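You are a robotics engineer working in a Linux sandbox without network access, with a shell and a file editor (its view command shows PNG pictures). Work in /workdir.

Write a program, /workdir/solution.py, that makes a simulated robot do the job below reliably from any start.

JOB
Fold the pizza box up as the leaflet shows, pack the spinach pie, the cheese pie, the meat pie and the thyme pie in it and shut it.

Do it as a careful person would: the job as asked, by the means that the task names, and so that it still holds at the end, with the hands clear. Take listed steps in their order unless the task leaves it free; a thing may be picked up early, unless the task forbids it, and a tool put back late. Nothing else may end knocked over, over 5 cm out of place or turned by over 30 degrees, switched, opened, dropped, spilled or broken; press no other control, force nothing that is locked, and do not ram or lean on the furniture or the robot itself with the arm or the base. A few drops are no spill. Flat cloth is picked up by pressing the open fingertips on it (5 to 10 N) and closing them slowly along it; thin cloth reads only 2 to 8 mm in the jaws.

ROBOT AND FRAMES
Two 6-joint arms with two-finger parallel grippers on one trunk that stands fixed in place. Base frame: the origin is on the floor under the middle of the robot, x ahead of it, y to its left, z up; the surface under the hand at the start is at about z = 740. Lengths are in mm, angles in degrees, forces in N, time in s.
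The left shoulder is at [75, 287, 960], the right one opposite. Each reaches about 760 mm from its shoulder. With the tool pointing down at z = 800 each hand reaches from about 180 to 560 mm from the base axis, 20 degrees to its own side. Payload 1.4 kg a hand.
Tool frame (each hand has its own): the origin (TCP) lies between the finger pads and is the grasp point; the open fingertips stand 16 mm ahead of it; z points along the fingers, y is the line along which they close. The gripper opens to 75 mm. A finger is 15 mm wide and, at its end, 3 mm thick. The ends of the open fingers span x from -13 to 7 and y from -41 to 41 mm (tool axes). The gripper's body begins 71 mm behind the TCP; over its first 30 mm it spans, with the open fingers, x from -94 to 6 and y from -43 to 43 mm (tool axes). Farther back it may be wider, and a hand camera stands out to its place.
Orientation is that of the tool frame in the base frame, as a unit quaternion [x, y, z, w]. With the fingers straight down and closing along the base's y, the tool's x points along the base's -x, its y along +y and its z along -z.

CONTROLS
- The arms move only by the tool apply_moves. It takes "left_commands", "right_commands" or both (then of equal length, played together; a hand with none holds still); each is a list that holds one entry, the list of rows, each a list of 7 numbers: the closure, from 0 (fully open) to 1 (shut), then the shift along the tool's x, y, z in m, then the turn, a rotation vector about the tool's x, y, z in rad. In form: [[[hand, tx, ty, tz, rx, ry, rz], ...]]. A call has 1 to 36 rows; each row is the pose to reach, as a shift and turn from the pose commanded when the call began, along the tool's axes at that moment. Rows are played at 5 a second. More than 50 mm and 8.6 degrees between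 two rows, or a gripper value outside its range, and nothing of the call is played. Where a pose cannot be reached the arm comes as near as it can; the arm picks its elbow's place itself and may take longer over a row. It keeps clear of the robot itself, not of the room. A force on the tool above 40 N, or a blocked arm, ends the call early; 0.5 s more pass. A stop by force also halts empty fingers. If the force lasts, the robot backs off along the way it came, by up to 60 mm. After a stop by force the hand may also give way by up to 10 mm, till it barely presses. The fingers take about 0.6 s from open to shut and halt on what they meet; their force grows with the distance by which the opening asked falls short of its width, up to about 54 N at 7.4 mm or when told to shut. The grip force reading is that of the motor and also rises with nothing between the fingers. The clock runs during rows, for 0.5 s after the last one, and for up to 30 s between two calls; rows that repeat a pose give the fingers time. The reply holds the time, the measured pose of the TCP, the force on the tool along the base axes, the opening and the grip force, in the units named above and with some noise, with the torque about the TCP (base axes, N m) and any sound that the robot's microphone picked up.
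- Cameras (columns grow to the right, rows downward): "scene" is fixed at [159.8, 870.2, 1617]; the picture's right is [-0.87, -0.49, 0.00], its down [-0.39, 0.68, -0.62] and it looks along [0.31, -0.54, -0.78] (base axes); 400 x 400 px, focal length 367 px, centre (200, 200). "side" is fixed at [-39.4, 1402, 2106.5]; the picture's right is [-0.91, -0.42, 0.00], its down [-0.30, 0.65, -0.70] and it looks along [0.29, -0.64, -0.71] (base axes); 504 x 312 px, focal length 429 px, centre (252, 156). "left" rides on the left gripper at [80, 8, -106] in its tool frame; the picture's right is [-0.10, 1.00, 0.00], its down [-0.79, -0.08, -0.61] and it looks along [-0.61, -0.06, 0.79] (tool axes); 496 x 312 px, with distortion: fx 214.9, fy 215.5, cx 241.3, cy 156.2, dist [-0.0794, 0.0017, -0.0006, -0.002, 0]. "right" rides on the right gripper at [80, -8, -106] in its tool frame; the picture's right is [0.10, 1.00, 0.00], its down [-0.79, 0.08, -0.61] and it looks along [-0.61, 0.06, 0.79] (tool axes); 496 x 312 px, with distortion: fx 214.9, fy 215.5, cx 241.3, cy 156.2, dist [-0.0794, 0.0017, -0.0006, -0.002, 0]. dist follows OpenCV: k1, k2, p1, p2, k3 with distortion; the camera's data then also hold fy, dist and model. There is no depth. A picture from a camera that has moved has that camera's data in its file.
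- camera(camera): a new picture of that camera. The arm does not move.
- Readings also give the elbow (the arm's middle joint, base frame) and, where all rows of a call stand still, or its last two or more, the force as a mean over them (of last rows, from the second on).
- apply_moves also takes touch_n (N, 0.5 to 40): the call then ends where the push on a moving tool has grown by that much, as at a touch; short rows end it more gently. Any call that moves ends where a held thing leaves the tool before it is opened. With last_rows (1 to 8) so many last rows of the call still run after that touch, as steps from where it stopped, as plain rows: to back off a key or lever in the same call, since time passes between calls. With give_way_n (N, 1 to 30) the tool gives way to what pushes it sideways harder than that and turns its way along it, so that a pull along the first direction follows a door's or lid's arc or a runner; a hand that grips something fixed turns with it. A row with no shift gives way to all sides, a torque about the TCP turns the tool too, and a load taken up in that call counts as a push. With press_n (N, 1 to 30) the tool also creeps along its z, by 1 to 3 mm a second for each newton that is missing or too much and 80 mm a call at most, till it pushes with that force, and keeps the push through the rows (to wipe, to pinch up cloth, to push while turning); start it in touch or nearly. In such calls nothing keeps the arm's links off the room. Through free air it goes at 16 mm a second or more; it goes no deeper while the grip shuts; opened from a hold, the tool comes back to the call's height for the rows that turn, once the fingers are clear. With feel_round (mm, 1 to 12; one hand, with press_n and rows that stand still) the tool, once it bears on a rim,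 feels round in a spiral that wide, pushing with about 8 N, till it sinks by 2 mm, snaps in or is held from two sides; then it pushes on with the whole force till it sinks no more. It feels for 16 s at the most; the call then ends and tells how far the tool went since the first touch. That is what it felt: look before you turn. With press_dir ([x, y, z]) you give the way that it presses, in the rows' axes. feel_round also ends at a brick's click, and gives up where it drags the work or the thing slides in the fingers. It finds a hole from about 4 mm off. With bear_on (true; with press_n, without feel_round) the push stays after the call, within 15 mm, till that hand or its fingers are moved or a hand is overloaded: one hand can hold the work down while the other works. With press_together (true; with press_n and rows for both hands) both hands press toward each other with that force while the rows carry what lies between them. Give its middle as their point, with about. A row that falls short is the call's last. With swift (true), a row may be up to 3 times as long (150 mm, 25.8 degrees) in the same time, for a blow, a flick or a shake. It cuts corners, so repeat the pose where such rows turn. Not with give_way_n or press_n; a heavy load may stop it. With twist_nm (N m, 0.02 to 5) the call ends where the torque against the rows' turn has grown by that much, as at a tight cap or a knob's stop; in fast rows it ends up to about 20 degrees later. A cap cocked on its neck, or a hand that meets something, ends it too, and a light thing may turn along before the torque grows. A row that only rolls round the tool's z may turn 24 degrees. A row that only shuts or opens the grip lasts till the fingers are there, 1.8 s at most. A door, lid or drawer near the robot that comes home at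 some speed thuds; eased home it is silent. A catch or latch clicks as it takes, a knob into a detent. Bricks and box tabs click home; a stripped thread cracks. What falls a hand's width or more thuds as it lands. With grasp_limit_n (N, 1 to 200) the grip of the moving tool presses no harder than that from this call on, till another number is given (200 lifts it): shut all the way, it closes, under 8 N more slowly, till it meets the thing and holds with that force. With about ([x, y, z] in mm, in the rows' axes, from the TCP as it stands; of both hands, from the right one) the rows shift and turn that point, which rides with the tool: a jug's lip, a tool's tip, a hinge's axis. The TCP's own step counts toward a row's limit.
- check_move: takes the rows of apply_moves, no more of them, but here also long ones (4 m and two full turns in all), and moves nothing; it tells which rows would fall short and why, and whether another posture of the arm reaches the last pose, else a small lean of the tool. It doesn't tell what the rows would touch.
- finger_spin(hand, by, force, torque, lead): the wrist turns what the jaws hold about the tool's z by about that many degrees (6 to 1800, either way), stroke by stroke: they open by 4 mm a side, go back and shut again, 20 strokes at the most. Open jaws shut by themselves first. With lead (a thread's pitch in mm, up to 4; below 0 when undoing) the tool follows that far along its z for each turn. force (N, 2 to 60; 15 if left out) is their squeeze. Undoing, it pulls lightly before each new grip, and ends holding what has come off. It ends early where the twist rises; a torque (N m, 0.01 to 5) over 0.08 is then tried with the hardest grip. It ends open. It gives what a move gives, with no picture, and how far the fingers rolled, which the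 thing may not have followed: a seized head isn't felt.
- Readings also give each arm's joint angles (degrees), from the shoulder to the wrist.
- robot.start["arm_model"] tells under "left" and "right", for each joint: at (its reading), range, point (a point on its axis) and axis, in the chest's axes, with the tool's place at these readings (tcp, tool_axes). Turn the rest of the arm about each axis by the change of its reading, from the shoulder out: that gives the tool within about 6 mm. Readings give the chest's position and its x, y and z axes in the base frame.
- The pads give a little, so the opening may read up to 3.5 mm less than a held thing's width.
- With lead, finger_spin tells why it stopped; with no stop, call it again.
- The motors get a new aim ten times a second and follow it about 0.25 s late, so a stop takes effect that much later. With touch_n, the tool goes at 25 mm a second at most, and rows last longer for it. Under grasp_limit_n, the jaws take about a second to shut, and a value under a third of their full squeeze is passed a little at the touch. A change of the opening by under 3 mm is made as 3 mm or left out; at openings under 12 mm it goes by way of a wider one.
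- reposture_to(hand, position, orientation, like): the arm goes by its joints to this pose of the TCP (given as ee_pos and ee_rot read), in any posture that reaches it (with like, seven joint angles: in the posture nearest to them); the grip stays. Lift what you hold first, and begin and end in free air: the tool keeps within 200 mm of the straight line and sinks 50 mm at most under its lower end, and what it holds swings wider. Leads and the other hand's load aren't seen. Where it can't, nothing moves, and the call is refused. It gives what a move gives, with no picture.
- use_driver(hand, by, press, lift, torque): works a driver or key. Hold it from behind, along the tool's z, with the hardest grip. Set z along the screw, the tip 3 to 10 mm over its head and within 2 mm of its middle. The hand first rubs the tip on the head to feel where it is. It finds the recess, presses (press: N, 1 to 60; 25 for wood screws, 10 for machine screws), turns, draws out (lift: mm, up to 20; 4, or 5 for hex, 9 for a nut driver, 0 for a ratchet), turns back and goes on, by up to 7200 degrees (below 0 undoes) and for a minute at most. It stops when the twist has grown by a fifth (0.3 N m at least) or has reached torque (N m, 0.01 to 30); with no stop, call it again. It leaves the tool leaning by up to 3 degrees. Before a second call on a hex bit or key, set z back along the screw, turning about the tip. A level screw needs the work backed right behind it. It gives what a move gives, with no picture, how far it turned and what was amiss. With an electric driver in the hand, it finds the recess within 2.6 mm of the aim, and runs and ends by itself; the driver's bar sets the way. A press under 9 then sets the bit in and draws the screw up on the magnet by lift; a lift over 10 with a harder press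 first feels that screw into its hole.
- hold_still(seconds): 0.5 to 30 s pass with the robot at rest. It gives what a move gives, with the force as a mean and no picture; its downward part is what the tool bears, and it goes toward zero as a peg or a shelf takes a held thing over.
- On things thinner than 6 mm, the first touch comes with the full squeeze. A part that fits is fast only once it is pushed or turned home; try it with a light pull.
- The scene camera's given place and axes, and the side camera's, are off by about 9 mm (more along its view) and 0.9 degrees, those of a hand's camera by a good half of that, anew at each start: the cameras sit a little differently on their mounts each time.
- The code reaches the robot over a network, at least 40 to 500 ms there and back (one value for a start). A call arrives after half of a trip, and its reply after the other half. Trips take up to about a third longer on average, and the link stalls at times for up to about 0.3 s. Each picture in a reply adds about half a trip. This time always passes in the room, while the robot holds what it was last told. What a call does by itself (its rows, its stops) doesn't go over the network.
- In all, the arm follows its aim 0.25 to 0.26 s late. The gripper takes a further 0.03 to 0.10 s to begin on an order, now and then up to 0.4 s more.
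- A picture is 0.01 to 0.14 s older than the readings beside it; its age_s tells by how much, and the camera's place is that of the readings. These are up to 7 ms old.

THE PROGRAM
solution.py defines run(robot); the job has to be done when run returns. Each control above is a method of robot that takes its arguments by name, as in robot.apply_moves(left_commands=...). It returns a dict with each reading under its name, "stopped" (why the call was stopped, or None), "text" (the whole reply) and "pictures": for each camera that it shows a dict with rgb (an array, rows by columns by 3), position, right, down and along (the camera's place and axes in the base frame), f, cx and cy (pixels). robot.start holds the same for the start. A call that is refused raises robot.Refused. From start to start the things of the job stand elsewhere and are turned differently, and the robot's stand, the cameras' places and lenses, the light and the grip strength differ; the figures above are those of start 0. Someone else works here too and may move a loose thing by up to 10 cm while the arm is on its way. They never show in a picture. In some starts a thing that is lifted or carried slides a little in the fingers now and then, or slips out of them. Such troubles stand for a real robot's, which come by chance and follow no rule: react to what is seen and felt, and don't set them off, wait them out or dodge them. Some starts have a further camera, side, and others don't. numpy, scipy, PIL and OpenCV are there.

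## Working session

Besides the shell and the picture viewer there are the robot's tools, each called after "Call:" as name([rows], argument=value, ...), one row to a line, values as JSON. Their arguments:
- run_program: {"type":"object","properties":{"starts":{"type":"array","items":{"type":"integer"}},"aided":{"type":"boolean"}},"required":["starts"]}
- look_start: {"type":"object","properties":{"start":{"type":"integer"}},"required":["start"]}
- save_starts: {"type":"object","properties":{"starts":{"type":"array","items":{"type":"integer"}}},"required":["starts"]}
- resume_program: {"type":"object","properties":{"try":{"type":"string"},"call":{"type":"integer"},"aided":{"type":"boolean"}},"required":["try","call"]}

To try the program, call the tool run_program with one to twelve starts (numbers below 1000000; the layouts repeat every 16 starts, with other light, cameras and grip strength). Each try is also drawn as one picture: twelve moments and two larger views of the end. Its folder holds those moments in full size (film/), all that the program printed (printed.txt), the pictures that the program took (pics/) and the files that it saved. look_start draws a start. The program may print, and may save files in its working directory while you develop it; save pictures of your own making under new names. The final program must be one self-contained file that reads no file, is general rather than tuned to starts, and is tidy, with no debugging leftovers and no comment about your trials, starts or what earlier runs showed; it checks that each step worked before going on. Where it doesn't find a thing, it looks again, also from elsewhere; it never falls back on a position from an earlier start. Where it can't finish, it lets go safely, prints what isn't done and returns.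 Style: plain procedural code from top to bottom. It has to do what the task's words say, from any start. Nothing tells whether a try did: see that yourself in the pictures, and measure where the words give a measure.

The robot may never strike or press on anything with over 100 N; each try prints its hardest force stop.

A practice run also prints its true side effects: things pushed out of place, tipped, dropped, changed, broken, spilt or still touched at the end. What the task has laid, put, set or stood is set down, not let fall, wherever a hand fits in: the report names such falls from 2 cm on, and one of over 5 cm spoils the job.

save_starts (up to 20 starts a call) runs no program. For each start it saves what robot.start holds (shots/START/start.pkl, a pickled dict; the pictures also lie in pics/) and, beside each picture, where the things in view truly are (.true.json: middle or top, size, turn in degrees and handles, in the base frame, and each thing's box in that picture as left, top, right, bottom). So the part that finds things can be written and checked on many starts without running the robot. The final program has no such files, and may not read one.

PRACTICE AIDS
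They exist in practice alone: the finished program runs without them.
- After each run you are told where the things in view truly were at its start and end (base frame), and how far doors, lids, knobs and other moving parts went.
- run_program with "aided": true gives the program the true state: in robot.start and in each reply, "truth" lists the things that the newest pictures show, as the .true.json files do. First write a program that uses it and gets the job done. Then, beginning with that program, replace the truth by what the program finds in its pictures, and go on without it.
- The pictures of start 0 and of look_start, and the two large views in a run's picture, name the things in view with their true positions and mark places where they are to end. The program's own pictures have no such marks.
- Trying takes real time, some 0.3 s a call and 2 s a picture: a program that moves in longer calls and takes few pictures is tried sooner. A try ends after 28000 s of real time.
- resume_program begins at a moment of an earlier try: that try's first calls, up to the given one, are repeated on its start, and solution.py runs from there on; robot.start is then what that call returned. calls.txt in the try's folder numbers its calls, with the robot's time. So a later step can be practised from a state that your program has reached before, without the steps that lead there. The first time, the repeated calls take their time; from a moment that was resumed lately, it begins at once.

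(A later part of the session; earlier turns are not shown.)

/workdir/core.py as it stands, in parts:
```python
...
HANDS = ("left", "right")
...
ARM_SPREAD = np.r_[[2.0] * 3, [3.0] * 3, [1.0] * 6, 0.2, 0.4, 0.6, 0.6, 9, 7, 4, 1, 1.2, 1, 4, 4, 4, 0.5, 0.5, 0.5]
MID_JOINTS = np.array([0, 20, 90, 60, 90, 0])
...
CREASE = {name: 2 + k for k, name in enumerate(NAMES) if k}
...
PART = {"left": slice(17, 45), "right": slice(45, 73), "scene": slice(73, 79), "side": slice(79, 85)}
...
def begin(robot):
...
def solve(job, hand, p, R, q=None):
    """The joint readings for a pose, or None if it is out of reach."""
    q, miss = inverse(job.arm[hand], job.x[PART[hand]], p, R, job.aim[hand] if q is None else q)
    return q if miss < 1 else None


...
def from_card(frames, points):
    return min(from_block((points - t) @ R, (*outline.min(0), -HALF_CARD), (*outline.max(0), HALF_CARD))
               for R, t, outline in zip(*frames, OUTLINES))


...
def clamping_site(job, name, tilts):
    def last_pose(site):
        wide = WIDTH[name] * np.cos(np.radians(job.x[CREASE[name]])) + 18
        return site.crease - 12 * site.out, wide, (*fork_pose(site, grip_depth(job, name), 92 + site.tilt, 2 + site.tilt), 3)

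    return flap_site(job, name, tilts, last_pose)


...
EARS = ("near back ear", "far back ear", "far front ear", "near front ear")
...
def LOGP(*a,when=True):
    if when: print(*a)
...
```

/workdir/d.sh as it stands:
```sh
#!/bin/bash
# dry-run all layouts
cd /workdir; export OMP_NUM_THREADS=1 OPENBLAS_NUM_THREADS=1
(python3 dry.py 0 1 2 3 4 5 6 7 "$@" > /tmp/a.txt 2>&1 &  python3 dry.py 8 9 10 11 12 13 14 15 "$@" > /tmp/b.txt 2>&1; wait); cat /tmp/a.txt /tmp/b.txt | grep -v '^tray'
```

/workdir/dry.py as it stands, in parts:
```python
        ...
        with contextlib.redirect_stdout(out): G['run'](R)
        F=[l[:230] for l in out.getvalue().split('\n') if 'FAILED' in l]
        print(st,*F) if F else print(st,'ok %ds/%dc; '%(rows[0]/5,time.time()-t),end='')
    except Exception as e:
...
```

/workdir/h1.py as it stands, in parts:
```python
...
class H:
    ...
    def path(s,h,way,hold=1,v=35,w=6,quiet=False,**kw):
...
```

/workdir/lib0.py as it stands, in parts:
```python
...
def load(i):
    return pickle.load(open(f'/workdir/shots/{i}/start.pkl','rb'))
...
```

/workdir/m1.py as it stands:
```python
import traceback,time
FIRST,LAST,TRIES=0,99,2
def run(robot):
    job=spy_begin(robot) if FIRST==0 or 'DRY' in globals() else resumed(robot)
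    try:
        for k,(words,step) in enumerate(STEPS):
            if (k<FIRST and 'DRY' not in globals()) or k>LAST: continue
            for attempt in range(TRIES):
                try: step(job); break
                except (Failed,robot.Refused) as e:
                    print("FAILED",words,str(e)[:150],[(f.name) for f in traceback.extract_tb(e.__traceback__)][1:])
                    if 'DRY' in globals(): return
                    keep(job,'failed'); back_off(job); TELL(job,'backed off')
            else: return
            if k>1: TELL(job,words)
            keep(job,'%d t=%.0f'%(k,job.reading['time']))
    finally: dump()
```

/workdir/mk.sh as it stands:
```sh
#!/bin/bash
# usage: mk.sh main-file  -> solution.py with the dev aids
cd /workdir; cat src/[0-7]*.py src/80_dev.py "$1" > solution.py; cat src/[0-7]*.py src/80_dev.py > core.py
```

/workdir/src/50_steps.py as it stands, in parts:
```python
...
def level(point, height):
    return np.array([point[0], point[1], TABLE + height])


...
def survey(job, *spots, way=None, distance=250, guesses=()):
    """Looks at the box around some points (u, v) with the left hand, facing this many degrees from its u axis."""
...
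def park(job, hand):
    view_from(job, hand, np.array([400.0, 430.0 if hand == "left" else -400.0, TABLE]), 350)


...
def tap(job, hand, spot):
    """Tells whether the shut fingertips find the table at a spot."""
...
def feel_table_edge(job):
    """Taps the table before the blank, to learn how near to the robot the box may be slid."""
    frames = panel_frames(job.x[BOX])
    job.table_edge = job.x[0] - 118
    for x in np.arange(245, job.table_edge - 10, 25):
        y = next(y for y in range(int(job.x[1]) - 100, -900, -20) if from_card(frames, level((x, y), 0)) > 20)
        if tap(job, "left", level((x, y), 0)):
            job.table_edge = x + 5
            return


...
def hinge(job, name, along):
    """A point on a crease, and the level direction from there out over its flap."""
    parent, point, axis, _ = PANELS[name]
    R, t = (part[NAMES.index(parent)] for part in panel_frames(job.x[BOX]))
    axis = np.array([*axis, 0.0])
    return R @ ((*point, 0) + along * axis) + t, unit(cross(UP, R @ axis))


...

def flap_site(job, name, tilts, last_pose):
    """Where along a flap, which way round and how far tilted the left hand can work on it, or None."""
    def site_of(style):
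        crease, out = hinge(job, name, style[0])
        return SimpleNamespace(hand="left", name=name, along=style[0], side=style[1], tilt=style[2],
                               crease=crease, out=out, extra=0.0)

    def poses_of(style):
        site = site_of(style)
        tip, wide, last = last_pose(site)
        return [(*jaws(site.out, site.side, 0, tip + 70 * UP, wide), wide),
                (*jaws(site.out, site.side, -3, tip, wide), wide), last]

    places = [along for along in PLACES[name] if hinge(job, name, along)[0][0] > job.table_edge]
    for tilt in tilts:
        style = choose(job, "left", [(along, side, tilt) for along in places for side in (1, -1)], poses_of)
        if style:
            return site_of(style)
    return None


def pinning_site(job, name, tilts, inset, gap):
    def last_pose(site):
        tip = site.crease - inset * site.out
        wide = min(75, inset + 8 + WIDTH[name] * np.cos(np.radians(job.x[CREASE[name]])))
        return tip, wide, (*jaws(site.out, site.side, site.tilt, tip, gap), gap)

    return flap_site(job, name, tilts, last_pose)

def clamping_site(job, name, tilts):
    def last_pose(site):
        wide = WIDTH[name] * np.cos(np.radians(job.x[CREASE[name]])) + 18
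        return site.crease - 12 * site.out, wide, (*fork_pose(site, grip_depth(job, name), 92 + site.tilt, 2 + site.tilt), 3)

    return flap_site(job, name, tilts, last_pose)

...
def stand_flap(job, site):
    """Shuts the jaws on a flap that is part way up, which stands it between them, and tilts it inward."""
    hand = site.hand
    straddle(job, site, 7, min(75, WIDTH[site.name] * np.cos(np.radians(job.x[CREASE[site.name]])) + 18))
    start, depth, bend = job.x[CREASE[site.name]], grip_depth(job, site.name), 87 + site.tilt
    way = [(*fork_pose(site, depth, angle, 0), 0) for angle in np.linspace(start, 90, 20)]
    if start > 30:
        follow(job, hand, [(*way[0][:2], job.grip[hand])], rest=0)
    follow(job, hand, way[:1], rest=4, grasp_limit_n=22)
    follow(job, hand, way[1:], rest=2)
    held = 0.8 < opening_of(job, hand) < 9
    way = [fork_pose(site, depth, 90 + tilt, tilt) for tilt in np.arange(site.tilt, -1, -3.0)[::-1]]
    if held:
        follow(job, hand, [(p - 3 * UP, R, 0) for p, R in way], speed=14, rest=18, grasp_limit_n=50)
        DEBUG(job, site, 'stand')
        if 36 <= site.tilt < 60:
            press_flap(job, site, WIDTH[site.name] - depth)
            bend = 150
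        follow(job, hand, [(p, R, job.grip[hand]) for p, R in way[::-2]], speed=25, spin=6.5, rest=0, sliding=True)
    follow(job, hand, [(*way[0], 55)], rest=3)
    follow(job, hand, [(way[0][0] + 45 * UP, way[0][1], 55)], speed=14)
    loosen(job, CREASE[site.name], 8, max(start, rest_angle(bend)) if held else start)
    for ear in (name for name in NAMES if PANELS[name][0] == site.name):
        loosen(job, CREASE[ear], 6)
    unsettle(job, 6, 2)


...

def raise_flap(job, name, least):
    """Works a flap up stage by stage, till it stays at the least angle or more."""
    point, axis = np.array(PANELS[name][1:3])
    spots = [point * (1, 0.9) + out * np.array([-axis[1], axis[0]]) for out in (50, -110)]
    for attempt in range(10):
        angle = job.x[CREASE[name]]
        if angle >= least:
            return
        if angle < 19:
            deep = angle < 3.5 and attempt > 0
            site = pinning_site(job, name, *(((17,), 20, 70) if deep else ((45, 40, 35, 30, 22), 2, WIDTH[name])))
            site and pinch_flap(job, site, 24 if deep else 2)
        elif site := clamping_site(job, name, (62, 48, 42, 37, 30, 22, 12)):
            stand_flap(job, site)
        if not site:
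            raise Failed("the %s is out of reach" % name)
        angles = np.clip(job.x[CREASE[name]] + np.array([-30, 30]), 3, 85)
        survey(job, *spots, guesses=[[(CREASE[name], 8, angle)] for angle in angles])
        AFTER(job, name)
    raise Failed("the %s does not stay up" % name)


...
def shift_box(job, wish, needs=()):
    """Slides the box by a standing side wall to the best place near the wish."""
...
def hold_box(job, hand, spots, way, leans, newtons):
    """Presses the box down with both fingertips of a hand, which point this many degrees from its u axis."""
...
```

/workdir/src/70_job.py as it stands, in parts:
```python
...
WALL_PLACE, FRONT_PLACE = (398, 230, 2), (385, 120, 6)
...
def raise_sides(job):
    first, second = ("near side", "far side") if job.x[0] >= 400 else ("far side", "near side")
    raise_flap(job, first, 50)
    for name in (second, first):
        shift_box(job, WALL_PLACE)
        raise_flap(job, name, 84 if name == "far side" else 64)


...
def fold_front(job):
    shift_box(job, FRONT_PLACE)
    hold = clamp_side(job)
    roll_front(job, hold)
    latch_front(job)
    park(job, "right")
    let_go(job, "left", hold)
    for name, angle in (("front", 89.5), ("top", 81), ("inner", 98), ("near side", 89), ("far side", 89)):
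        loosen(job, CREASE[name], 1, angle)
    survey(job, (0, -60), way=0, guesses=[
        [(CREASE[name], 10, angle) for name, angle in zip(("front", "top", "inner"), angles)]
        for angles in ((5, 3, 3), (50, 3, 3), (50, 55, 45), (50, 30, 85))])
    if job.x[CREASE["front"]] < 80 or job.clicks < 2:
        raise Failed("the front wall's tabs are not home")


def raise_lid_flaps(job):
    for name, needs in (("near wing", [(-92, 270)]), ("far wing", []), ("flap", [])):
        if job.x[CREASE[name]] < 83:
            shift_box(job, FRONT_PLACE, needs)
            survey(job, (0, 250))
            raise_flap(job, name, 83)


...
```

```bash
cd /workdir && export OMP_NUM_THREADS=1; SEED=2 NS=16 python3 dry.py 4 5 9 -v -w 2>&1 | cut -c1-200 | grep -v '^tray' | head -80; SEED=2 NS=14 python3 dry.py 2 13 -v -w 2>&1 | cut -c1-200 | head -90
```

```text
4 FAILED raise the back wall the right hand finds no place to hold the box ['raise_back_wall', 'hold_box']
 style None at [401.2 226.8   2. ]
   (0, 1, 62) ['j5:16 el136 c0:61', 'j5:16 el147 c5:48', 'unreachable 164 q [ 0. 83. 32. 87. 86. 95.]']
   (0, -1, 62) ['j2:46 el129 c0:61', 'j2:37 el138 c5:48', 'unreachable 170 q [ 12.  89.  16.  87.  76. -80.]']
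   (-30, 1, 62) ['j5:8 el135 c0:62', 'j5:8 el145 c5:48', 'unreachable 207 q [ 4. 88. 18. 87. 83. 97.]']
   (-30, -1, 62) ['j2:50 el125 c0:62', 'j2:41 el134 c5:48', 'unreachable 197 q [ 16. 101.   3.  87.  72. -78.]']
   (30, 1, 62) ['j5:24 el137 c0:60', 'j5:24 el147 c0:48', 'unreachable 160 q [-4. 83. 33. 87. 90. 93.]']
   (30, -1, 62) ['j2:43 el132 c0:60', 'j2:33 el142 c0:48', 'unreachable 178 q [  8.  87.  20.  87.  79. -82.]']
   (-60, 1, 62) ['j5:1 el132 c0:63', 'unreachable 2 q [ 21.  14. 142.  11.  93. 117.]']
   (-60, -1, 62) ['j3:51 el121 c0:63', 'j2:46 el129 c5:49', 'unreachable 213 q [ 19.  90.  28.  87.  69. -76.]']
   (60, 1, 62) ['j5:32 el137 c0:59', 'j2:28 el147 c0:47', 'unreachable 170 q [-8. 84. 31. 87. 93. 91.]']
   (60, -1, 62) ['j2:40 el135 c0:59', 'j2:30 el145 c0:46', 'unreachable 231 q [  4.  93.   6.  87.  82. -84.]']
   (-84, 1, 62) ['unreachable 19 q [ 25.   4. 130.  35.  91. 117.]']
   (-84, -1, 62) ['j3:50 el116 c0:64', 'j2:51 el124 c5:49', 'unreachable 211 q [ 22.  92.  28.  87.  67. -75.]']
   (84, 1, 62) ['j5:38 el136 c0:59', 'j2:29 el146 c0:46', 'unreachable 232 q [-11.  91.   9.  87.  96.  90.]']
   (84, -1, 62) ['j2:39 el136 c0:58', 'j2:29 el146 c0:46', 'unreachable 197 q [  1.  86.  23.  87.  85. -86.]']
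 style None at [401.2 226.8   2. ]
   (0, 1, 48) ['j5:16 el136 c0:61', 'j5:16 el147 c5:48', 'unreachable 4 q [ 1. 61. 71. 87. 87. 96.]']
   (0, -1, 48) ['j2:46 el129 c0:61', 'j2:37 el138 c5:48', 'unreachable 19 q [ 13.  65.  63.  87.  77. -76.]']
   (-30, 1, 48) ['j5:8 el135 c0:62', 'j5:8 el145 c5:48', 'unreachable 6 q [ 5. 62. 69. 87. 83. 99.]']
   (-30, -1, 48) ['j2:50 el125 c0:62', 'j2:41 el134 c5:48', 'unreachable 30 q [ 17.  67.  58.  87.  74. -74.]']
   (30, 1, 48) ['j5:24 el137 c0:60', 'j5:24 el147 c0:48', 'unreachable 3 q [-4. 61. 71. 87. 90. 93.]']
   (30, -1, 48) ['j2:43 el132 c0:60', 'j2:33 el142 c0:48', 'unreachable 12 q [  9.  63.  67.  87.  80. -79.]']
   (-60, 1, 48) ['j5:1 el132 c0:63', 'unreachable 2 q [ 21.  14. 142.  11.  93. 117.]']
   (-60, -1, 48) ['j3:51 el121 c0:63', 'j2:46 el129 c5:49', 'unreachable 45 q [ 21.  70.  51.  87.  72. -71.]']
   (60, 1, 48) ['j5:32 el137 c0:59', 'j2:28 el147 c0:47', 'unreachable 3 q [-8. 61. 71. 87. 93. 91.]']
   (60, -1, 48) ['j2:40 el135 c0:59', 'j2:30 el145 c0:46', 'unreachable 7 q [  5.  62.  69.  87.  83. -82.]']
   (-84, 1, 48) ['unreachable 19 q [ 25.   4. 130.  35.  91. 117.]']
   (-84, -1, 48) ['j3:50 el116 c0:64', 'j2:51 el124 c5:49', 'unreachable 63 q [ 23.  73.  43.  87.  70. -69.]']
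   (84, 1, 48) ['j5:38 el136 c0:59', 'j2:29 el146 c0:46', 'unreachable 5 q [-11.  61.  70.  87.  96.  88.]']
   (84, -1, 48) ['j2:39 el136 c0:58', 'j2:29 el146 c0:46', 'unreachable 4 q [  2.  61.  70.  87.  86. -84.]']
 style None at [397.8 113.1   8.4]
   (0, 1, 62) ['j2:37 el138 c0:37', 'j2:27 el148 c0:18', 'unreachable 78 q [-23.  74.  58.  87. 101.  87.]']
   (0, -1, 62) ['j5:31 el142 c0:37', 'j2:23 el152 c0:21', 'unreachable 63 q [-10.  72.  63.  87.  89. -88.]']
   (-40, 1, 62) ['j2:35 el140 c0:42', 'j2:24 el151 c0:18', 'unreachable 67 q [-17.  73.  62.  87.  96.  90.]']
   (-40, -1, 62) ['j2:35 el140 c0:42', 'j2:24 el151 c0:27', 'unreachable 67 q [ -4.  73.  62.  87.  84. -85.]']
   (40, 1, 62) ['j2:42 el133 c0:33', 'j2:32 el143 c0:15', 'unreachable 97 q [-28.  77.  50.  87. 106.  84.]']
   (40, -1, 62) ['j5:19 el141 c0:33', 'j5:18 el152 c0:15', 'unreachable 64 q [-16.  73.  62.  87.  95. -91.]']
 style None at [399.1 119.2   6.7]
   (0, 1, 62) ['j5:28 el81 c5:121', 'j5:28 el81 c5:52', 'unreachable 109 q [-12.  55. 160. -87.  87. -90.]']
   (0, -1, 62) ['j3:36 el76 c5:123', 'j5:39 el76 c5:52', 'unreachable 41 q [-35.  53. 152. -87.  66.  81.]']
   (-40, 1, 62) ['j5:23 el79 c5:123', 'j5:23 el80 c5:52', 'unreachable 93 q [-22.  54. 158. -87.  78. -94.]']
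   (-40, -1, 62) ['j3:34 el72 c5:124', 'j3:41 el72 c5:54', 'j3:1 el147 c1:-7']
   (40, 1, 62) ['j5:34 el80 c5:102', 'j5:33 el80 c5:42', 'unreachable 101 q [ -1.  55. 159. -87.  97. -86.]']
   (40, -1, 62) ['j5:34 el79 c5:123', 'j5:34 el79 c5:52', 'unreachable 78 q [-25.  54. 156. -87.  75.  86.]']
 style None at [383.1 124.5   6.1]
   ((45, 0), 35, 1) ['j3:44 el53 c9:-60', 'j3:55 el59 c11:-59']
   ((45, 0), 35, -1) ['unreachable 45 q [ 34.  50.  77.  31.  62. 117.]']
   ((45, 0), 28, 1) ['j3:31 el37 c11:-59', 'j3:43 el46 c11:-53']
   ((45, 0), 28, -1) ['unreachable 44 q [ 36.  51.  70.  40.  69. 117.]']
   ((30, 0), 35, 1) ['j3:47 el60 c9:-65', 'j3:58 el65 c11:-51']
   ((30, 0), 35, -1) ['unreachable 48 q [ 35.  47.  82.  28.  63. 117.]']
   ((30, 0), 28, 1) ['j3:36 el47 c11:-59', 'j3:47 el54 c11:-56']
   ((30, 0), 28, -1) ['unreachable 48 q [ 37.  48.  76.  37.  69. 117.]']
   ((10, 0), 35, 1) ['j3:52 el68 c10:-59', 'j3:63 el73 c11:-54']
   ((10, 0), 35, -1) ['unreachable 53 q [ 37.  44.  89.  24.  63. 117.]']
   ((10, 0), 28, 1) ['j3:41 el57 c10:-60', 'j3:52 el63 c10:-60']
   ((10, 0), 28, -1) ['unreachable 53 q [ 38.  45.  83.  33.  69. 117.]']
   ((0, -20), 35, 1) ['j3:55 el76 c10:-55', 'j4:64 el81 c11:-53']
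   ((0, -20), 35, -1) ['unreachable 47 q [ 35.  41.  95.  22.  63. 117.]']
   ((0, -20), 28, 1) ['j3:45 el67 c10:-63', 'j3:56 el72 c11:-63']
   ((0, -20), 28, -1) ['unreachable 47 q [ 37.  41.  89.  31.  69. 117.]']
FAILED raise the back wall the right hand finds no place to hold the box ['raise_back_wall', 'hold_box']
5 FAILED raise the back wall the right hand finds no place to hold the box ['raise_back_wall', 'hold_box']
 style None at [288.7 154.8   5.5]
   (0, 1, 62) ['j3:38 el84 c5:119', 'j3:46 el85 c5:48', 'j3:29 el144 c1:-27']
   (0, -1, 62) ['j5:7 el97 c5:119', 'j5:8 el99 c5:48', 'unreachable 59 q [ 43.  58. 164. -87. 131. 115.]']
   (-30, 1, 62) ['j3:40 el89 c5:119', 'j3:48 el90 c5:48', 'j3:18 el151 c1:-32']
   (-30, -1, 62) ['j5:11 el100 c5:120', 'j5:12 el102 c5:48', 'unreachable 157 q [ 35.  64. 174. -87. 125. 109.]']
   (30, 1, 62) ['j3:35 el77 c5:120', 'j3:43 el79 c5:48', 'j4:34 el137 c1:-23']
   (30, -1, 62) ['j5:3 el94 c5:119', 'j5:3 el95 c5:48', 'unreachable 10 q [ 49.  52. 158. -84. 136. 117.]']
   (-60, 1, 62) ['j3:41 el93 c5:119', 'j3:50 el95 c5:48', 'j3:5 el157 c1:-36']
   (-60, -1, 62) ['j5:16 el102 c5:120', 'j5:17 el104 c5:49', 'unreachable 222 q [ 26.  73. 174. -87. 117. 103.]']
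   (60, 1, 62) ['j3:32 el70 c5:120', 'j3:40 el71 c5:49', 'j4:33 el129 c1:-18']
   (60, -1, 62) ['unreachable 9 q [ 25.  34.  89.  48.  90. 117.]']
   (-84, 1, 62) ['j3:42 el96 c5:119', 'j5:51 el98 c5:48', 'unreachable 31 q [ 44.  56. 162. -87. 133. -63.]']
   (-84, -1, 62) ['j5:20 el104 c5:120', 'j5:20 el105 c5:49', 'unreachable 278 q [ 17.  81. 174. -87. 109.  98.]']
   (84, 1, 62) ['j3:29 el63 c5:120', 'j3:36 el65 c5:49', 'j4:32 el123 c1:-14']
   (84, -1, 62) ['unreachable 19 q [ 28.  37.  85.  50.  90. 117.]']
 style None at [366.9 233.6   3.5]
2 FAILED raise the side walls the near side is out of reach ['raise_sides', 'raise_flap']
 style None at [499.3 130.3  15.2]
   0 ['j3:42 el104 c0:38', 'j3:53 el107 c0:-1']
   12 ['j2:56 el119 c0:14', 'j2:52 el123 c0:-14']
   24 ['j2:42 el133 c0:-12', 'j2:38 el137 c0:-25']
   34 ['j2:31 el144 c0:-25', 'j2:27 el148 c0:-25']
 style None at [499.3 130.3  15.2]
   (0, 1, 45) ['unreachable 41 q [ 25.  25. 111.  46.  93. 117.]']
   (0, -1, 45) ['j3:34 el90 c5:138', 'j3:50 el97 c2:65', 'unreachable 110 q [ 22.  94.   3.  87.  66. -63.]']
   (-30, 1, 45) ['unreachable 53 q [ 28.  29. 105.  48.  93. 117.]']
   (-30, -1, 45) ['j3:30 el81 c5:138', 'j3:46 el89 c2:65', 'unreachable 114 q [ 24.  93.   3.  87.  64. -61.]']
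   (30, 1, 45) ['unreachable 27 q [ 21.  21. 117.  44.  93. 117.]']
   (30, -1, 45) ['j3:37 el98 c5:139', 'j3:54 el105 c2:65', 'unreachable 166 q [ 19.  78.  36.  85.  67. -65.]']
   (-60, 1, 45) ['unreachable 64 q [ 31.  33.  99.  50.  93. 117.]']
   (-60, -1, 45) ['j3:26 el71 c5:138', 'j3:41 el79 c2:65', 'unreachable 134 q [ 26.  80.  30.  79.  63. -59.]']
   (60, 1, 45) ['unreachable 12 q [ 17.  18. 121.  42.  93. 117.]']
   (60, -1, 45) ['j3:40 el105 c0:138', 'j3:57 el112 c2:65', 'unreachable 141 q [ 16.  86.  21.  87.  69. -68.]']
   (-84, 1, 45) ['unreachable 72 q [ 33.  36.  93.  53.  93. 117.]']
   (-84, -1, 45) ['j3:21 el61 c13:135', 'j3:36 el70 c2:65', 'unreachable 129 q [ 28.  81.  28.  79.  62. -57.]']
   (84, 1, 45) ['j5:1 el124 c0:120', 'unreachable 2 q [ 14.  26. 132.  21.  94. 117.]']
   (84, -1, 45) ['j3:42 el110 c0:132', 'j2:58 el117 c2:65', 'unreachable 83 q [ 14.  76.  46.  87.  71. -70.]']
 style None at [499.3 130.3  15.2]
   (0, 1, 40) ['unreachable 41 q [ 25.  25. 111.  46.  93. 117.]']
   (0, -1, 40) ['j3:34 el90 c5:138', 'j3:50 el97 c2:65', 'unreachable 125 q [ 23.  75.  40.  87.  68. -60.]']
   (-30, 1, 40) ['unreachable 53 q [ 28.  29. 105.  48.  93. 117.]']
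   (-30, -1, 40) ['j3:30 el81 c5:138', 'j3:46 el89 c2:65', 'unreachable 89 q [ 25.  93.   3.  87.  66. -58.]']
   (30, 1, 40) ['unreachable 27 q [ 21.  21. 117.  44.  93. 117.]']
   (30, -1, 40) ['j3:37 el98 c5:139', 'j3:54 el105 c2:65', 'unreachable 94 q [ 20.  80.  31.  87.  69. -63.]']
   (-60, 1, 40) ['unreachable 64 q [ 31.  33.  99.  50.  93. 117.]']
   (-60, -1, 40) ['j3:26 el71 c5:138', 'j3:41 el79 c2:65', 'unreachable 120 q [ 27.  80.  30.  80.  65. -56.]']
   (60, 1, 40) ['unreachable 12 q [ 17.  18. 121.  42.  93. 117.]']
   (60, -1, 40) ['j3:40 el105 c0:138', 'j3:57 el112 c2:65', 'unreachable 39 q [ 17.  72.  52.  87.  71. -65.]']
   (-84, 1, 40) ['unreachable 72 q [ 33.  36.  93.  53.  93. 117.]']
   (-84, -1, 40) ['j3:21 el61 c13:135', 'j3:36 el70 c2:65', 'unreachable 114 q [ 29.  81.  28.  79.  64. -54.]']
   (84, 1, 40) ['j5:1 el124 c0:120', 'unreachable 2 q [ 14.  26. 132.  21.  94. 117.]']
   (84, -1, 40) ['j3:42 el110 c0:132', 'j2:58 el117 c2:65', 'unreachable 19 q [ 15.  68.  60.  87.  72. -68.]']
 style None at [499.7 134.1  16.3]
   (0, 1, 45) ['unreachable 44 q [ 24.  25. 111.  46.  93. 117.]']
   (0, -1, 45) ['j3:34 el90 c5:125', 'j3:50 el97 c5:54', 'unreachable 108 q [ 21.  94.   3.  87.  65. -63.]']
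   (-30, 1, 45) ['unreachable 56 q [ 28.  29. 105.  48.  93. 117.]']
   (-30, -1, 45) ['j3:30 el81 c5:125', 'j3:45 el88 c5:54', 'unreachable 109 q [ 24.  90.  11.  87.  64. -60.]']
   (30, 1, 45) ['unreachable 30 q [ 21.  21. 117.  44.  93. 117.]']
   (30, -1, 45) ['j3:37 el98 c5:125', 'j3:54 el105 c5:54', 'unreachable 160 q [ 18.  77.  38.  85.  67. -65.]']
   (-60, 1, 45) ['unreachable 66 q [ 30.  33.  98.  50.  93. 117.]']
   (-60, -1, 45) ['j3:25 el70 c5:126', 'j3:40 el78 c5:55', 'unreachable 135 q [ 26.  80.  29.  79.  62. -58.]']
   (60, 1, 45) ['unreachable 15 q [ 16.  18. 121.  42.  93. 117.]']
   (60, -1, 45) ['j3:40 el104 c5:125', 'j3:57 el112 c5:54', 'unreachable 166 q [ 16.  87.  16.  87.  69. -67.]']
   (-84, 1, 45) ['unreachable 74 q [ 33.  36.  92.  53.  93. 117.]']
   (-84, -1, 45) ['j3:21 el60 c5:126', 'j3:36 el69 c5:55', 'unreachable 127 q [ 27.  81.  28.  79.  61. -56.]']
   (84, 1, 45) ['unreachable 2 q [ 13.  16. 125.  41.  93. 117.]']
   (84, -1, 45) ['j3:42 el109 c5:125', 'j2:58 el117 c5:54', 'unreachable 76 q [ 13.  75.  47.  87.  70. -70.]']
 style None at [499.7 134.1  16.3]
   (0, 1, 40) ['unreachable 44 q [ 24.  25. 111.  46.  93. 117.]']
   (0, -1, 40) ['j3:34 el90 c5:125', 'j3:50 el97 c5:54', 'unreachable 140 q [ 22.  78.  34.  87.  67. -60.]']
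   (-30, 1, 40) ['unreachable 56 q [ 28.  29. 105.  48.  93. 117.]']
   (-30, -1, 40) ['j3:30 el81 c5:125', 'j3:45 el88 c5:54', 'unreachable 89 q [ 24.  90.  11.  87.  66. -57.]']
   (30, 1, 40) ['unreachable 30 q [ 21.  21. 117.  44.  93. 117.]']
   (30, -1, 40) ['j3:37 el98 c5:125', 'j3:54 el105 c5:54', 'unreachable 84 q [ 19.  79.  34.  87.  69. -62.]']
   (-60, 1, 40) ['unreachable 66 q [ 30.  33.  98.  50.  93. 117.]']
   (-60, -1, 40) ['j3:25 el70 c5:126', 'j3:40 el78 c5:55', 'unreachable 121 q [ 27.  80.  29.  80.  65. -55.]']
   (60, 1, 40) ['unreachable 15 q [ 16.  18. 121.  42.  93. 117.]']
   (60, -1, 40) ['j3:40 el104 c5:125', 'j3:57 el112 c5:54', 'unreachable 35 q [ 17.  71.  53.  87.  70. -65.]']
   (-84, 1, 40) ['unreachable 74 q [ 33.  36.  92.  53.  93. 117.]']
   (-84, -1, 40) ['j3:21 el60 c5:126', 'j3:36 el69 c5:55', 'unreachable 113 q [ 28.  81.  28.  79.  64. -53.]']
   (84, 1, 40) ['unreachable 2 q [ 13.  16. 125.  41.  93. 117.]']
   (84, -1, 40) ['j3:42 el109 c5:125', 'j2:58 el117 c5:54', 'unreachable 15 q [ 14.  67.  61.  87.  72. -67.]']
 style None at [497.3 130.   15.4]
   (0, 1, 62) ['unreachable 39 q [ 24.  26. 110.  46.  93. 117.]']
   (0, -1, 62) ['j3:34 el89 c5:116', 'j3:49 el96 c5:45', 'unreachable 192 q [ 17.  95.   3.  87.  61. -76.]']
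   (-30, 1, 62) ['unreachable 51 q [ 27.  30. 104.  48.  93. 117.]']
   (-30, -1, 62) ['j3:30 el80 c5:117', 'j3:45 el87 c5:45', 'unreachable 178 q [ 19.  79.  38.  76.  59. -73.]']
   (30, 1, 62) ['unreachable 26 q [ 20.  22. 115.  44.  93. 117.]']
   (30, -1, 62) ['j3:37 el96 c5:116', 'j3:53 el104 c5:45', 'unreachable 196 q [ 14.  94.   6.  87.  63. -78.]']
   (-60, 1, 62) ['unreachable 62 q [ 30.  34.  97.  51.  93. 117.]']
   (-60, -1, 62) ['j3:25 el69 c5:117', 'j3:40 el77 c5:46', 'unreachable 194 q [ 21.  83.  28.  78.  56. -72.]']
   (60, 1, 62) ['unreachable 10 q [ 16.  19. 120.  43.  93. 117.]']
   (60, -1, 62) ['j3:40 el103 c5:116', 'j3:57 el110 c5:45', 'unreachable 189 q [ 11.  91.  14.  87.  66. -79.]']
   (-84, 1, 62) ['unreachable 70 q [ 32.  37.  91.  53.  93. 117.]']
   (-84, -1, 62) ['j3:20 el59 c5:117', 'j3:35 el68 c5:46', 'unreachable 186 q [ 23.  84.  28.  78.  55. -70.]']
   (84, 1, 62) ['j5:2 el123 c5:117', 'j5:1 el131 c5:46', 'unreachable 207 q [-0. 96.  3. 87. 76. 94.]']
   (84, -1, 62) ['j3:41 el108 c5:116', 'j3:59 el115 c5:45', 'unreachable 248 q [  9.  82.  28.  81.  68. -81.]']
 style None at [497.3 130.   15.4]
   (0, 1, 48) ['unreachable 39 q [ 24.  26. 110.  46.  93. 117.]']
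   (0, -1, 48) ['j3:34 el89 c5:116', 'j3:49 el96 c5:45', 'unreachable 145 q [ 18.  93.   3.  87.  65. -68.]']
   (-30, 1, 48) ['unreachable 51 q [ 27.  30. 104.  48.  93. 117.]']
   (-30, -1, 48) ['j3:30 el80 c5:117', 'j3:45 el87 c5:45', 'unreachable 136 q [ 21.  77.  38.  76.  63. -65.]']
   (30, 1, 48) ['unreachable 26 q [ 20.  22. 115.  44.  93. 117.]']
   (30, -1, 48) ['j3:37 el96 c5:116', 'j3:53 el104 c5:45', 'unreachable 149 q [ 16.  92.   6.  87.  67. -70.]']
   (-60, 1, 48) ['unreachable 62 q [ 30.  34.  97.  51.  93. 117.]']
   (-60, -1, 48) ['j3:25 el69 c5:117', 'j3:40 el77 c5:46', 'unreachable 151 q [ 23.  81.  28.  78.  62. -64.]']
```

```bash
cd /workdir && export OMP_NUM_THREADS=1; SEED=2 NS=14 python3 dry.py 2 -vv -w 2>&1 | cut -c1-130 | grep -v '^tray' | tail -18; SEED=2 python3 dry.py 2 13 -vv 2>&1 | cut -c1-130 | tail -22; SEED=1 python3 dry.py 3 13 -vv 2>&1 | cut -c1-150 | grep -E "shift|FAILED|tray"
```

```text
   (30, -1, 30) ['j3:37 el96 c5:116', 'j3:53 el104 c5:45', 'unreachable 76 q [ 19.  78.  30.  87.  74. -61.]']
   (-60, 1, 30) ['unreachable 62 q [ 30.  34.  97.  51.  93. 117.]']
   (-60, -1, 30) ['j3:25 el69 c5:117', 'j3:40 el77 c5:46', 'unreachable 105 q [ 26.  78.  28.  80.  71. -54.]']
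   (60, 1, 30) ['unreachable 10 q [ 16.  19. 120.  43.  93. 117.]']
   (60, -1, 30) ['j3:40 el103 c5:116', 'j3:57 el110 c5:45', 'unreachable 22 q [ 16.  69.  50.  87.  75. -64.]']
   (-84, 1, 30) ['unreachable 70 q [ 32.  37.  91.  53.  93. 117.]']
   (-84, -1, 30) ['j3:20 el59 c5:117', 'j3:35 el68 c5:46', 'unreachable 95 q [ 28.  78.  28.  79.  70. -52.]']
   (84, 1, 30) ['j5:2 el123 c5:117', 'j5:1 el131 c5:46', 'j3:8 el77 c5:70']
   (84, -1, 30) ['j3:41 el108 c5:116', 'j3:59 el115 c5:45', 'unreachable 2 q [ 14.  65.  58.  87.  76. -66.]']
shift ('near side', 40, 1) [398. 230.   2.] [395.7 232.3   1.2]
 style None at [385.  233.9   2.8]
 style None at [385.  233.9   2.8]
 style None at [385.  233.9   2.8]
 style None at [385.  233.9   2.8]
 style None at [385.  233.9   2.8]
 style None at [385.  233.9   2.8]
 style None at [385.  233.9   2.8]
FAILED raise the side walls the near side is out of reach ['raise_sides', 'raise_flap']
2 FAILED raise the side walls the near side is out of reach ['raise_sides', 'raise_flap']
tray [ 479.  -188.2   93.6] felt -300.44351082536974 goal [ 479.  -218.2   93.6]
   slide (0, 1, 0, 0) [ 479.  -218.2   93.6] [ 479.  -188.2   93.6] 0.90
shift ('near side', 40, 1) [398. 230.   2.] [395.7 232.3   1.2]
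FAILED raise the side walls the near side is out of reach ['raise_sides', 'raise_flap']
13 FAILED raise the side walls the near side is out of reach ['raise_sides', 'raise_flap']
tray [ 428.  -300.8  109.8] felt -400.0610469263071 goal [ 428.  -300.8  109.8]
shift ('near side', 40, 1) [398. 230.   2.] [407.2 225.    3.6]
shift ('near side', 40, 1) [398. 230.   2.] [388.8 232.9   0.4]
FAILED raise the side walls the near side is out of reach ['raise_sides', 'raise_flap']
3 FAILED raise the lid's wings and flap the near wing is out of reach ['raise_lid_flaps', 'raise_flap']
tray [ 683.2 -286.5   23.9] felt -394.5585406400458 goal [ 603.2 -286.5   23.9]
shift ('near side', 40, 1) [414. 230.   2.] [411.7 228.7   3.4]
shift ('near side', 40, 1) [401. 120.   0.] [402.3 119.2  -0.6]
shift ('near side', 40, 1) [417. 120.  -6.] [415.6 121.1  -3.9]
FAILED raise the lid's wings and flap the near wing is out of reach ['raise_lid_flaps', 'raise_flap']
13 FAILED raise the lid's wings and flap the near wing is out of reach ['raise_lid_flaps', 'raise_flap']
tray [ 428.  -300.8  109.8] felt -400.0610469263071 goal [ 428.  -300.8  109.8]
shift ('near side', 40, 1) [398. 230.   2.] [402.1 227.7   0.5]
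shift ('near side', 40, 1) [401. 120.   6.] [410.1 122.3   5.8]
shift ('near side', 40, 1) [409. 120.   0.] [412.7 122.4   0.9]
FAILED raise the lid's wings and flap the near wing is out of reach ['raise_lid_flaps', 'raise_flap']
```

```bash
cd /workdir && python3 - <<'E'
import re
def sub(f,a,b,n=1):
    s=open(f).read(); assert s.count(a)>=1,(f,a); open(f,'w').write(s.replace(a,b) if n==0 else s.replace(a,b,n))
sub('src/50_steps.py','''    job.table_edge = job.x[0] - 118
    for x in np.arange(245, job.table_edge - 10, 25):
        y = next(y for y in range(int(job.x[1]) - 100, -900, -20) if from_card(frames, level((x, y), 0)) > 20)
        if tap(job, "left", level((x, y), 0)):
            job.table_edge = x + 5
            return
''','''    x, off, job.table_edge = 250, 250, job.x[0] - 118
    while job.table_edge - off > 12:
        y = next(y for y in range(int(job.x[1]) - 100, -900, -20) if from_card(frames, level((x, y), 0)) > 20)
        if tap(job, "left", level((x, y), 0)):
            job.table_edge = x
        else:
            off = x
        x = (off + job.table_edge) / 2
    LOGP('table edge', job.table_edge)
''')
sub('src/70_job.py','''    for name in (second, first):
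        shift_box(job, WALL_PLACE)
''','''    for name in (second, first):
        shift_box(job, WALL_PLACE, [(-92, 0)] * (name == "near side"))
''')
sub('src/70_job.py','''    shift_box(job, FRONT_PLACE)
    hold = hold_box(job, "right", [(45, 0)''','''    shift_box(job, FRONT_PLACE)
    park(job, "left")
    hold = hold_box(job, "right", [(45, 0)''')
sub('src/50_steps.py','''hinge(job, name, along)[0][0] > job.table_edge]''','''hinge(job, name, along)[0][0] > job.table_edge - 5]''')
sub('m1.py','''                    if 'DRY' in globals(): return
''','''                    if 'DRY' in globals() and not os.environ.get('RETRY'): return
''')
sub('m1.py','FIRST,LAST,TRIES=0,99,2','FIRST,LAST,TRIES=0,99,3')
sub('m1.py','            else: return\n','            else: print("FAILED FOR GOOD"); return\n')
sub('dry.py','''F=[l[:230] for l in out.getvalue().split('\\n') if 'FAILED' in l]''','''F=[l[:230] for l in out.getvalue().split('\\n') if 'FAILED' in l]; F=F[:1]+['x%d'%len(F)]+F[-1:]*(len(F)>1 and 'GOOD' in F[-1]) if F else F''')
E
./mk.sh m1.py; for s in 1 2 3 4; do echo "SEED $s"; RETRY=1 SEED=$s ./d.sh | sed 's/[0-9]* ok [0-9]*s\/[0-9]*c; //g'; echo; done
```

```text
SEED 1
3 FAILED raise the lid's wings and flap the near wing does not stay up ['raise_lid_flaps', 'raise_flap'] x2
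11 FAILED raise the side walls a pose is out of the left arm's reach ['raise_sides', 'raise_flap', 'stand_flap', 'straddle', 'travel'] x1


SEED 2


SEED 3
3 FAILED raise the lid's wings and flap the near wing is out of reach ['raise_lid_flaps', 'raise_flap'] x4 FAILED FOR GOOD


SEED 4
```

```bash
cd /workdir && export OMP_NUM_THREADS=1; cat > /tmp/t1.py <<'E'
import sys; sys.path.insert(0,'/workdir')
from core import *
import lib0
class Rb: pass
for seed in (0,1,2,3):
  r=Rb(); r.start=lib0.load(3); job=begin(r); job.table_edge=0
  rng=np.random.default_rng(seed*100+3)
  if seed:
    for h in HANDS: job.x[PART[h]]+=rng.normal(size=28)*ARM_SPREAD*0.8
  job.q['right']=solve(job,'right',np.array([350,-400,950.]),np.diag([-1.,1,-1]),MID_JOINTS*1.0)
  for n,a in (("front", 89.5), ("top", 81), ("inner", 98), ("near side", 89), ("far side", 89),('near wing',40)): job.x[CREASE[n]]=a
  for n in EARS: job.x[CREASE[n]]=85
  for y in (40,120,200):
    out=[]
    for x in range(380,500,12):
        job.x[:3]=x,y,0
        s=clamping_site(job,'near wing',(62,55,48,42,37,30,22,12))
        out.append('%d:%s'%(x-92,s and s.tilt))
    print(seed,y,*out)
E
python3 /tmp/t1.py; RETRY=1 SEED=3 python3 dry.py 3 -vv | cut -c1-150 | grep -E "shift|FAILED|tray|table"
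```

```text
0 40 288:42 300:42 312:42 324:37 336:37 348:30 360:30 372:30 384:30 396:22
0 120 288:42 300:42 312:42 324:37 336:37 348:30 360:30 372:30 384:30 396:22
0 200 288:42 300:42 312:37 324:37 336:37 348:30 360:30 372:30 384:30 396:22
1 40 288:42 300:42 312:37 324:37 336:30 348:30 360:30 372:30 384:22 396:22
1 120 288:42 300:42 312:37 324:37 336:30 348:30 360:30 372:30 384:22 396:22
1 200 288:42 300:37 312:37 324:37 336:30 348:30 360:30 372:30 384:22 396:22
2 40 288:48 300:48 312:48 324:42 336:42 348:42 360:37 372:37 384:30 396:30
2 120 288:48 300:48 312:48 324:42 336:42 348:42 360:37 372:37 384:30 396:30
2 200 288:48 300:42 312:42 324:42 336:37 348:37 360:30 372:37 384:30 396:30
3 40 288:42 300:37 312:37 324:30 336:30 348:30 360:30 372:22 384:22 396:22
3 120 288:42 300:37 312:37 324:30 336:30 348:30 360:30 372:22 384:22 396:22
3 200 288:37 300:37 312:37 324:30 336:30 348:30 360:30 372:22 384:22 396:22
3 FAILED raise the lid's wings and flap the near wing is out of reach ['raise_lid_flaps', 'raise_flap'] x4 FAILED FOR GOOD
table edge 338.2903528262415
tray [ 683.2 -286.5   23.9] felt -394.5585406400458 goal [ 603.2 -286.5   23.9]
shift ('near side', 40, 1) [414. 230.   2.] [415.8 230.    3.4]
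shift ('near side', 40, 1) [446. 230.   2.] [452.3 224.8   1.3]
shift ('near side', 40, 1) [414. 230.   2.] [411.6 223.9   2.5]
shift ('near side', 40, 1) [401. 120.   0.] [397.7 118.9   0.2]
shift ('near side', 40, 1) [417. 120.  -6.] [416.6 123.8  -4. ]
FAILED raise the lid's wings and flap the near wing is out of reach ['raise_lid_flaps', 'raise_flap']
shift ('near side', 40, 1) [417. 120.  -6.] [416.6 122.6  -5.5]
FAILED raise the lid's wings and flap the near wing does not stay up ['raise_lid_flaps', 'raise_flap']
shift ('near side', 40, 1) [417. 120.  -6.] [426.2 121.   -7.2]
FAILED raise the lid's wings and flap the near wing does not stay up ['raise_lid_flaps', 'raise_flap']
FAILED FOR GOOD
```

```bash
cd /workdir && cat > ed.py <<'E'
def sub(f,a,b):
    f='/workdir/'+f; s=open(f).read(); assert s.count(a)==1,(f,s.count(a),a[:80]); open(f,'w').write(s.replace(a,b))
E
python3 - <<'E'
from ed import sub
sub('src/50_steps.py','def flap_site(job, name, tilts, last_pose):','def flap_site(job, name, tilts, overhang, last_pose):')
sub('src/50_steps.py','> job.table_edge - 5]','> job.table_edge - overhang]')
sub('src/50_steps.py','''site.tilt, tip, gap), gap)

    return flap_site(job, name, tilts, last_pose)''','''site.tilt, tip, gap), gap)

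    return flap_site(job, name, tilts, 5, last_pose)''')
sub('src/50_steps.py','''2 + site.tilt), 3)

    return flap_site(job, name, tilts, last_pose)''','''2 + site.tilt), 3)

    return flap_site(job, name, tilts, 28, last_pose)''')
sub('src/50_steps.py','''def raise_flap(job, name, least):
    """Works a flap up stage by stage, till it stays at the least angle or more."""''','''def raise_flap(job, name, least, place=None):
    """Works a flap up stage by stage, with the box kept near a place, till it stays at the least angle or more."""''')
sub('src/50_steps.py','''            return
        if angle < 19:
''','''            return
        if place:
            shift_box(job, place, [point * (1 if angle < 19 else 0.7, 1)])
        if angle < 19:
''')
sub('src/50_steps.py','(62, 48, 42, 37, 30, 22, 12)','(62, 48, 42, 37, 33, 30, 22, 12)')
sub('src/50_steps.py','if 36 <= site.tilt < 60:','if (36 if start < 50 else 30) <= site.tilt < 60:')
sub('src/70_job.py','''        shift_box(job, WALL_PLACE, [(-92, 0)] * (name == "near side"))
        raise_flap(job, name, 84 if name == "far side" else 64)''','''        raise_flap(job, name, 84 if name == "far side" else 64, WALL_PLACE)''')
sub('src/70_job.py','''    for name, needs in (("near wing", [(-92, 270)]), ("far wing", []), ("flap", [])):
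        if job.x[CREASE[name]] < 83:
            shift_box(job, FRONT_PLACE, needs)
            survey(job, (0, 250))
            raise_flap(job, name, 83)''','''    survey(job, (0, 250))
    for name in ("near wing", "far wing", "flap"):
        raise_flap(job, name, 83, FRONT_PLACE)''')
E
./mk.sh m1.py; for s in 1 3 5 6; do echo "SEED $s"; RETRY=1 SEED=$s ./d.sh | sed 's/[0-9]* ok [0-9]*s\/[0-9]*c; //g'; echo; done; ./d.sh
```

```text
SEED 1
11 FAILED raise the side walls a pose is out of the left arm's reach ['raise_sides', 'raise_flap', 'stand_flap', 'straddle', 'travel'] x1


SEED 3


SEED 5


SEED 6


0 ok 883s/7c; 1 ok 994s/9c; 2 ok 998s/9c; 3 ok 968s/10c; 4 ok 854s/6c; 5 ok 891s/7c; 6 ok 940s/7c; 7 ok 891s/7c; 8 ok 930s/7c; 9 ok 851s/6c; 10 ok 915s/8c; 11 ok 934s/9c; 12 ok 855s/7c; 13 ok 968s/10c; 14 ok 915s/9c; 15 ok 970s/8c; 
```

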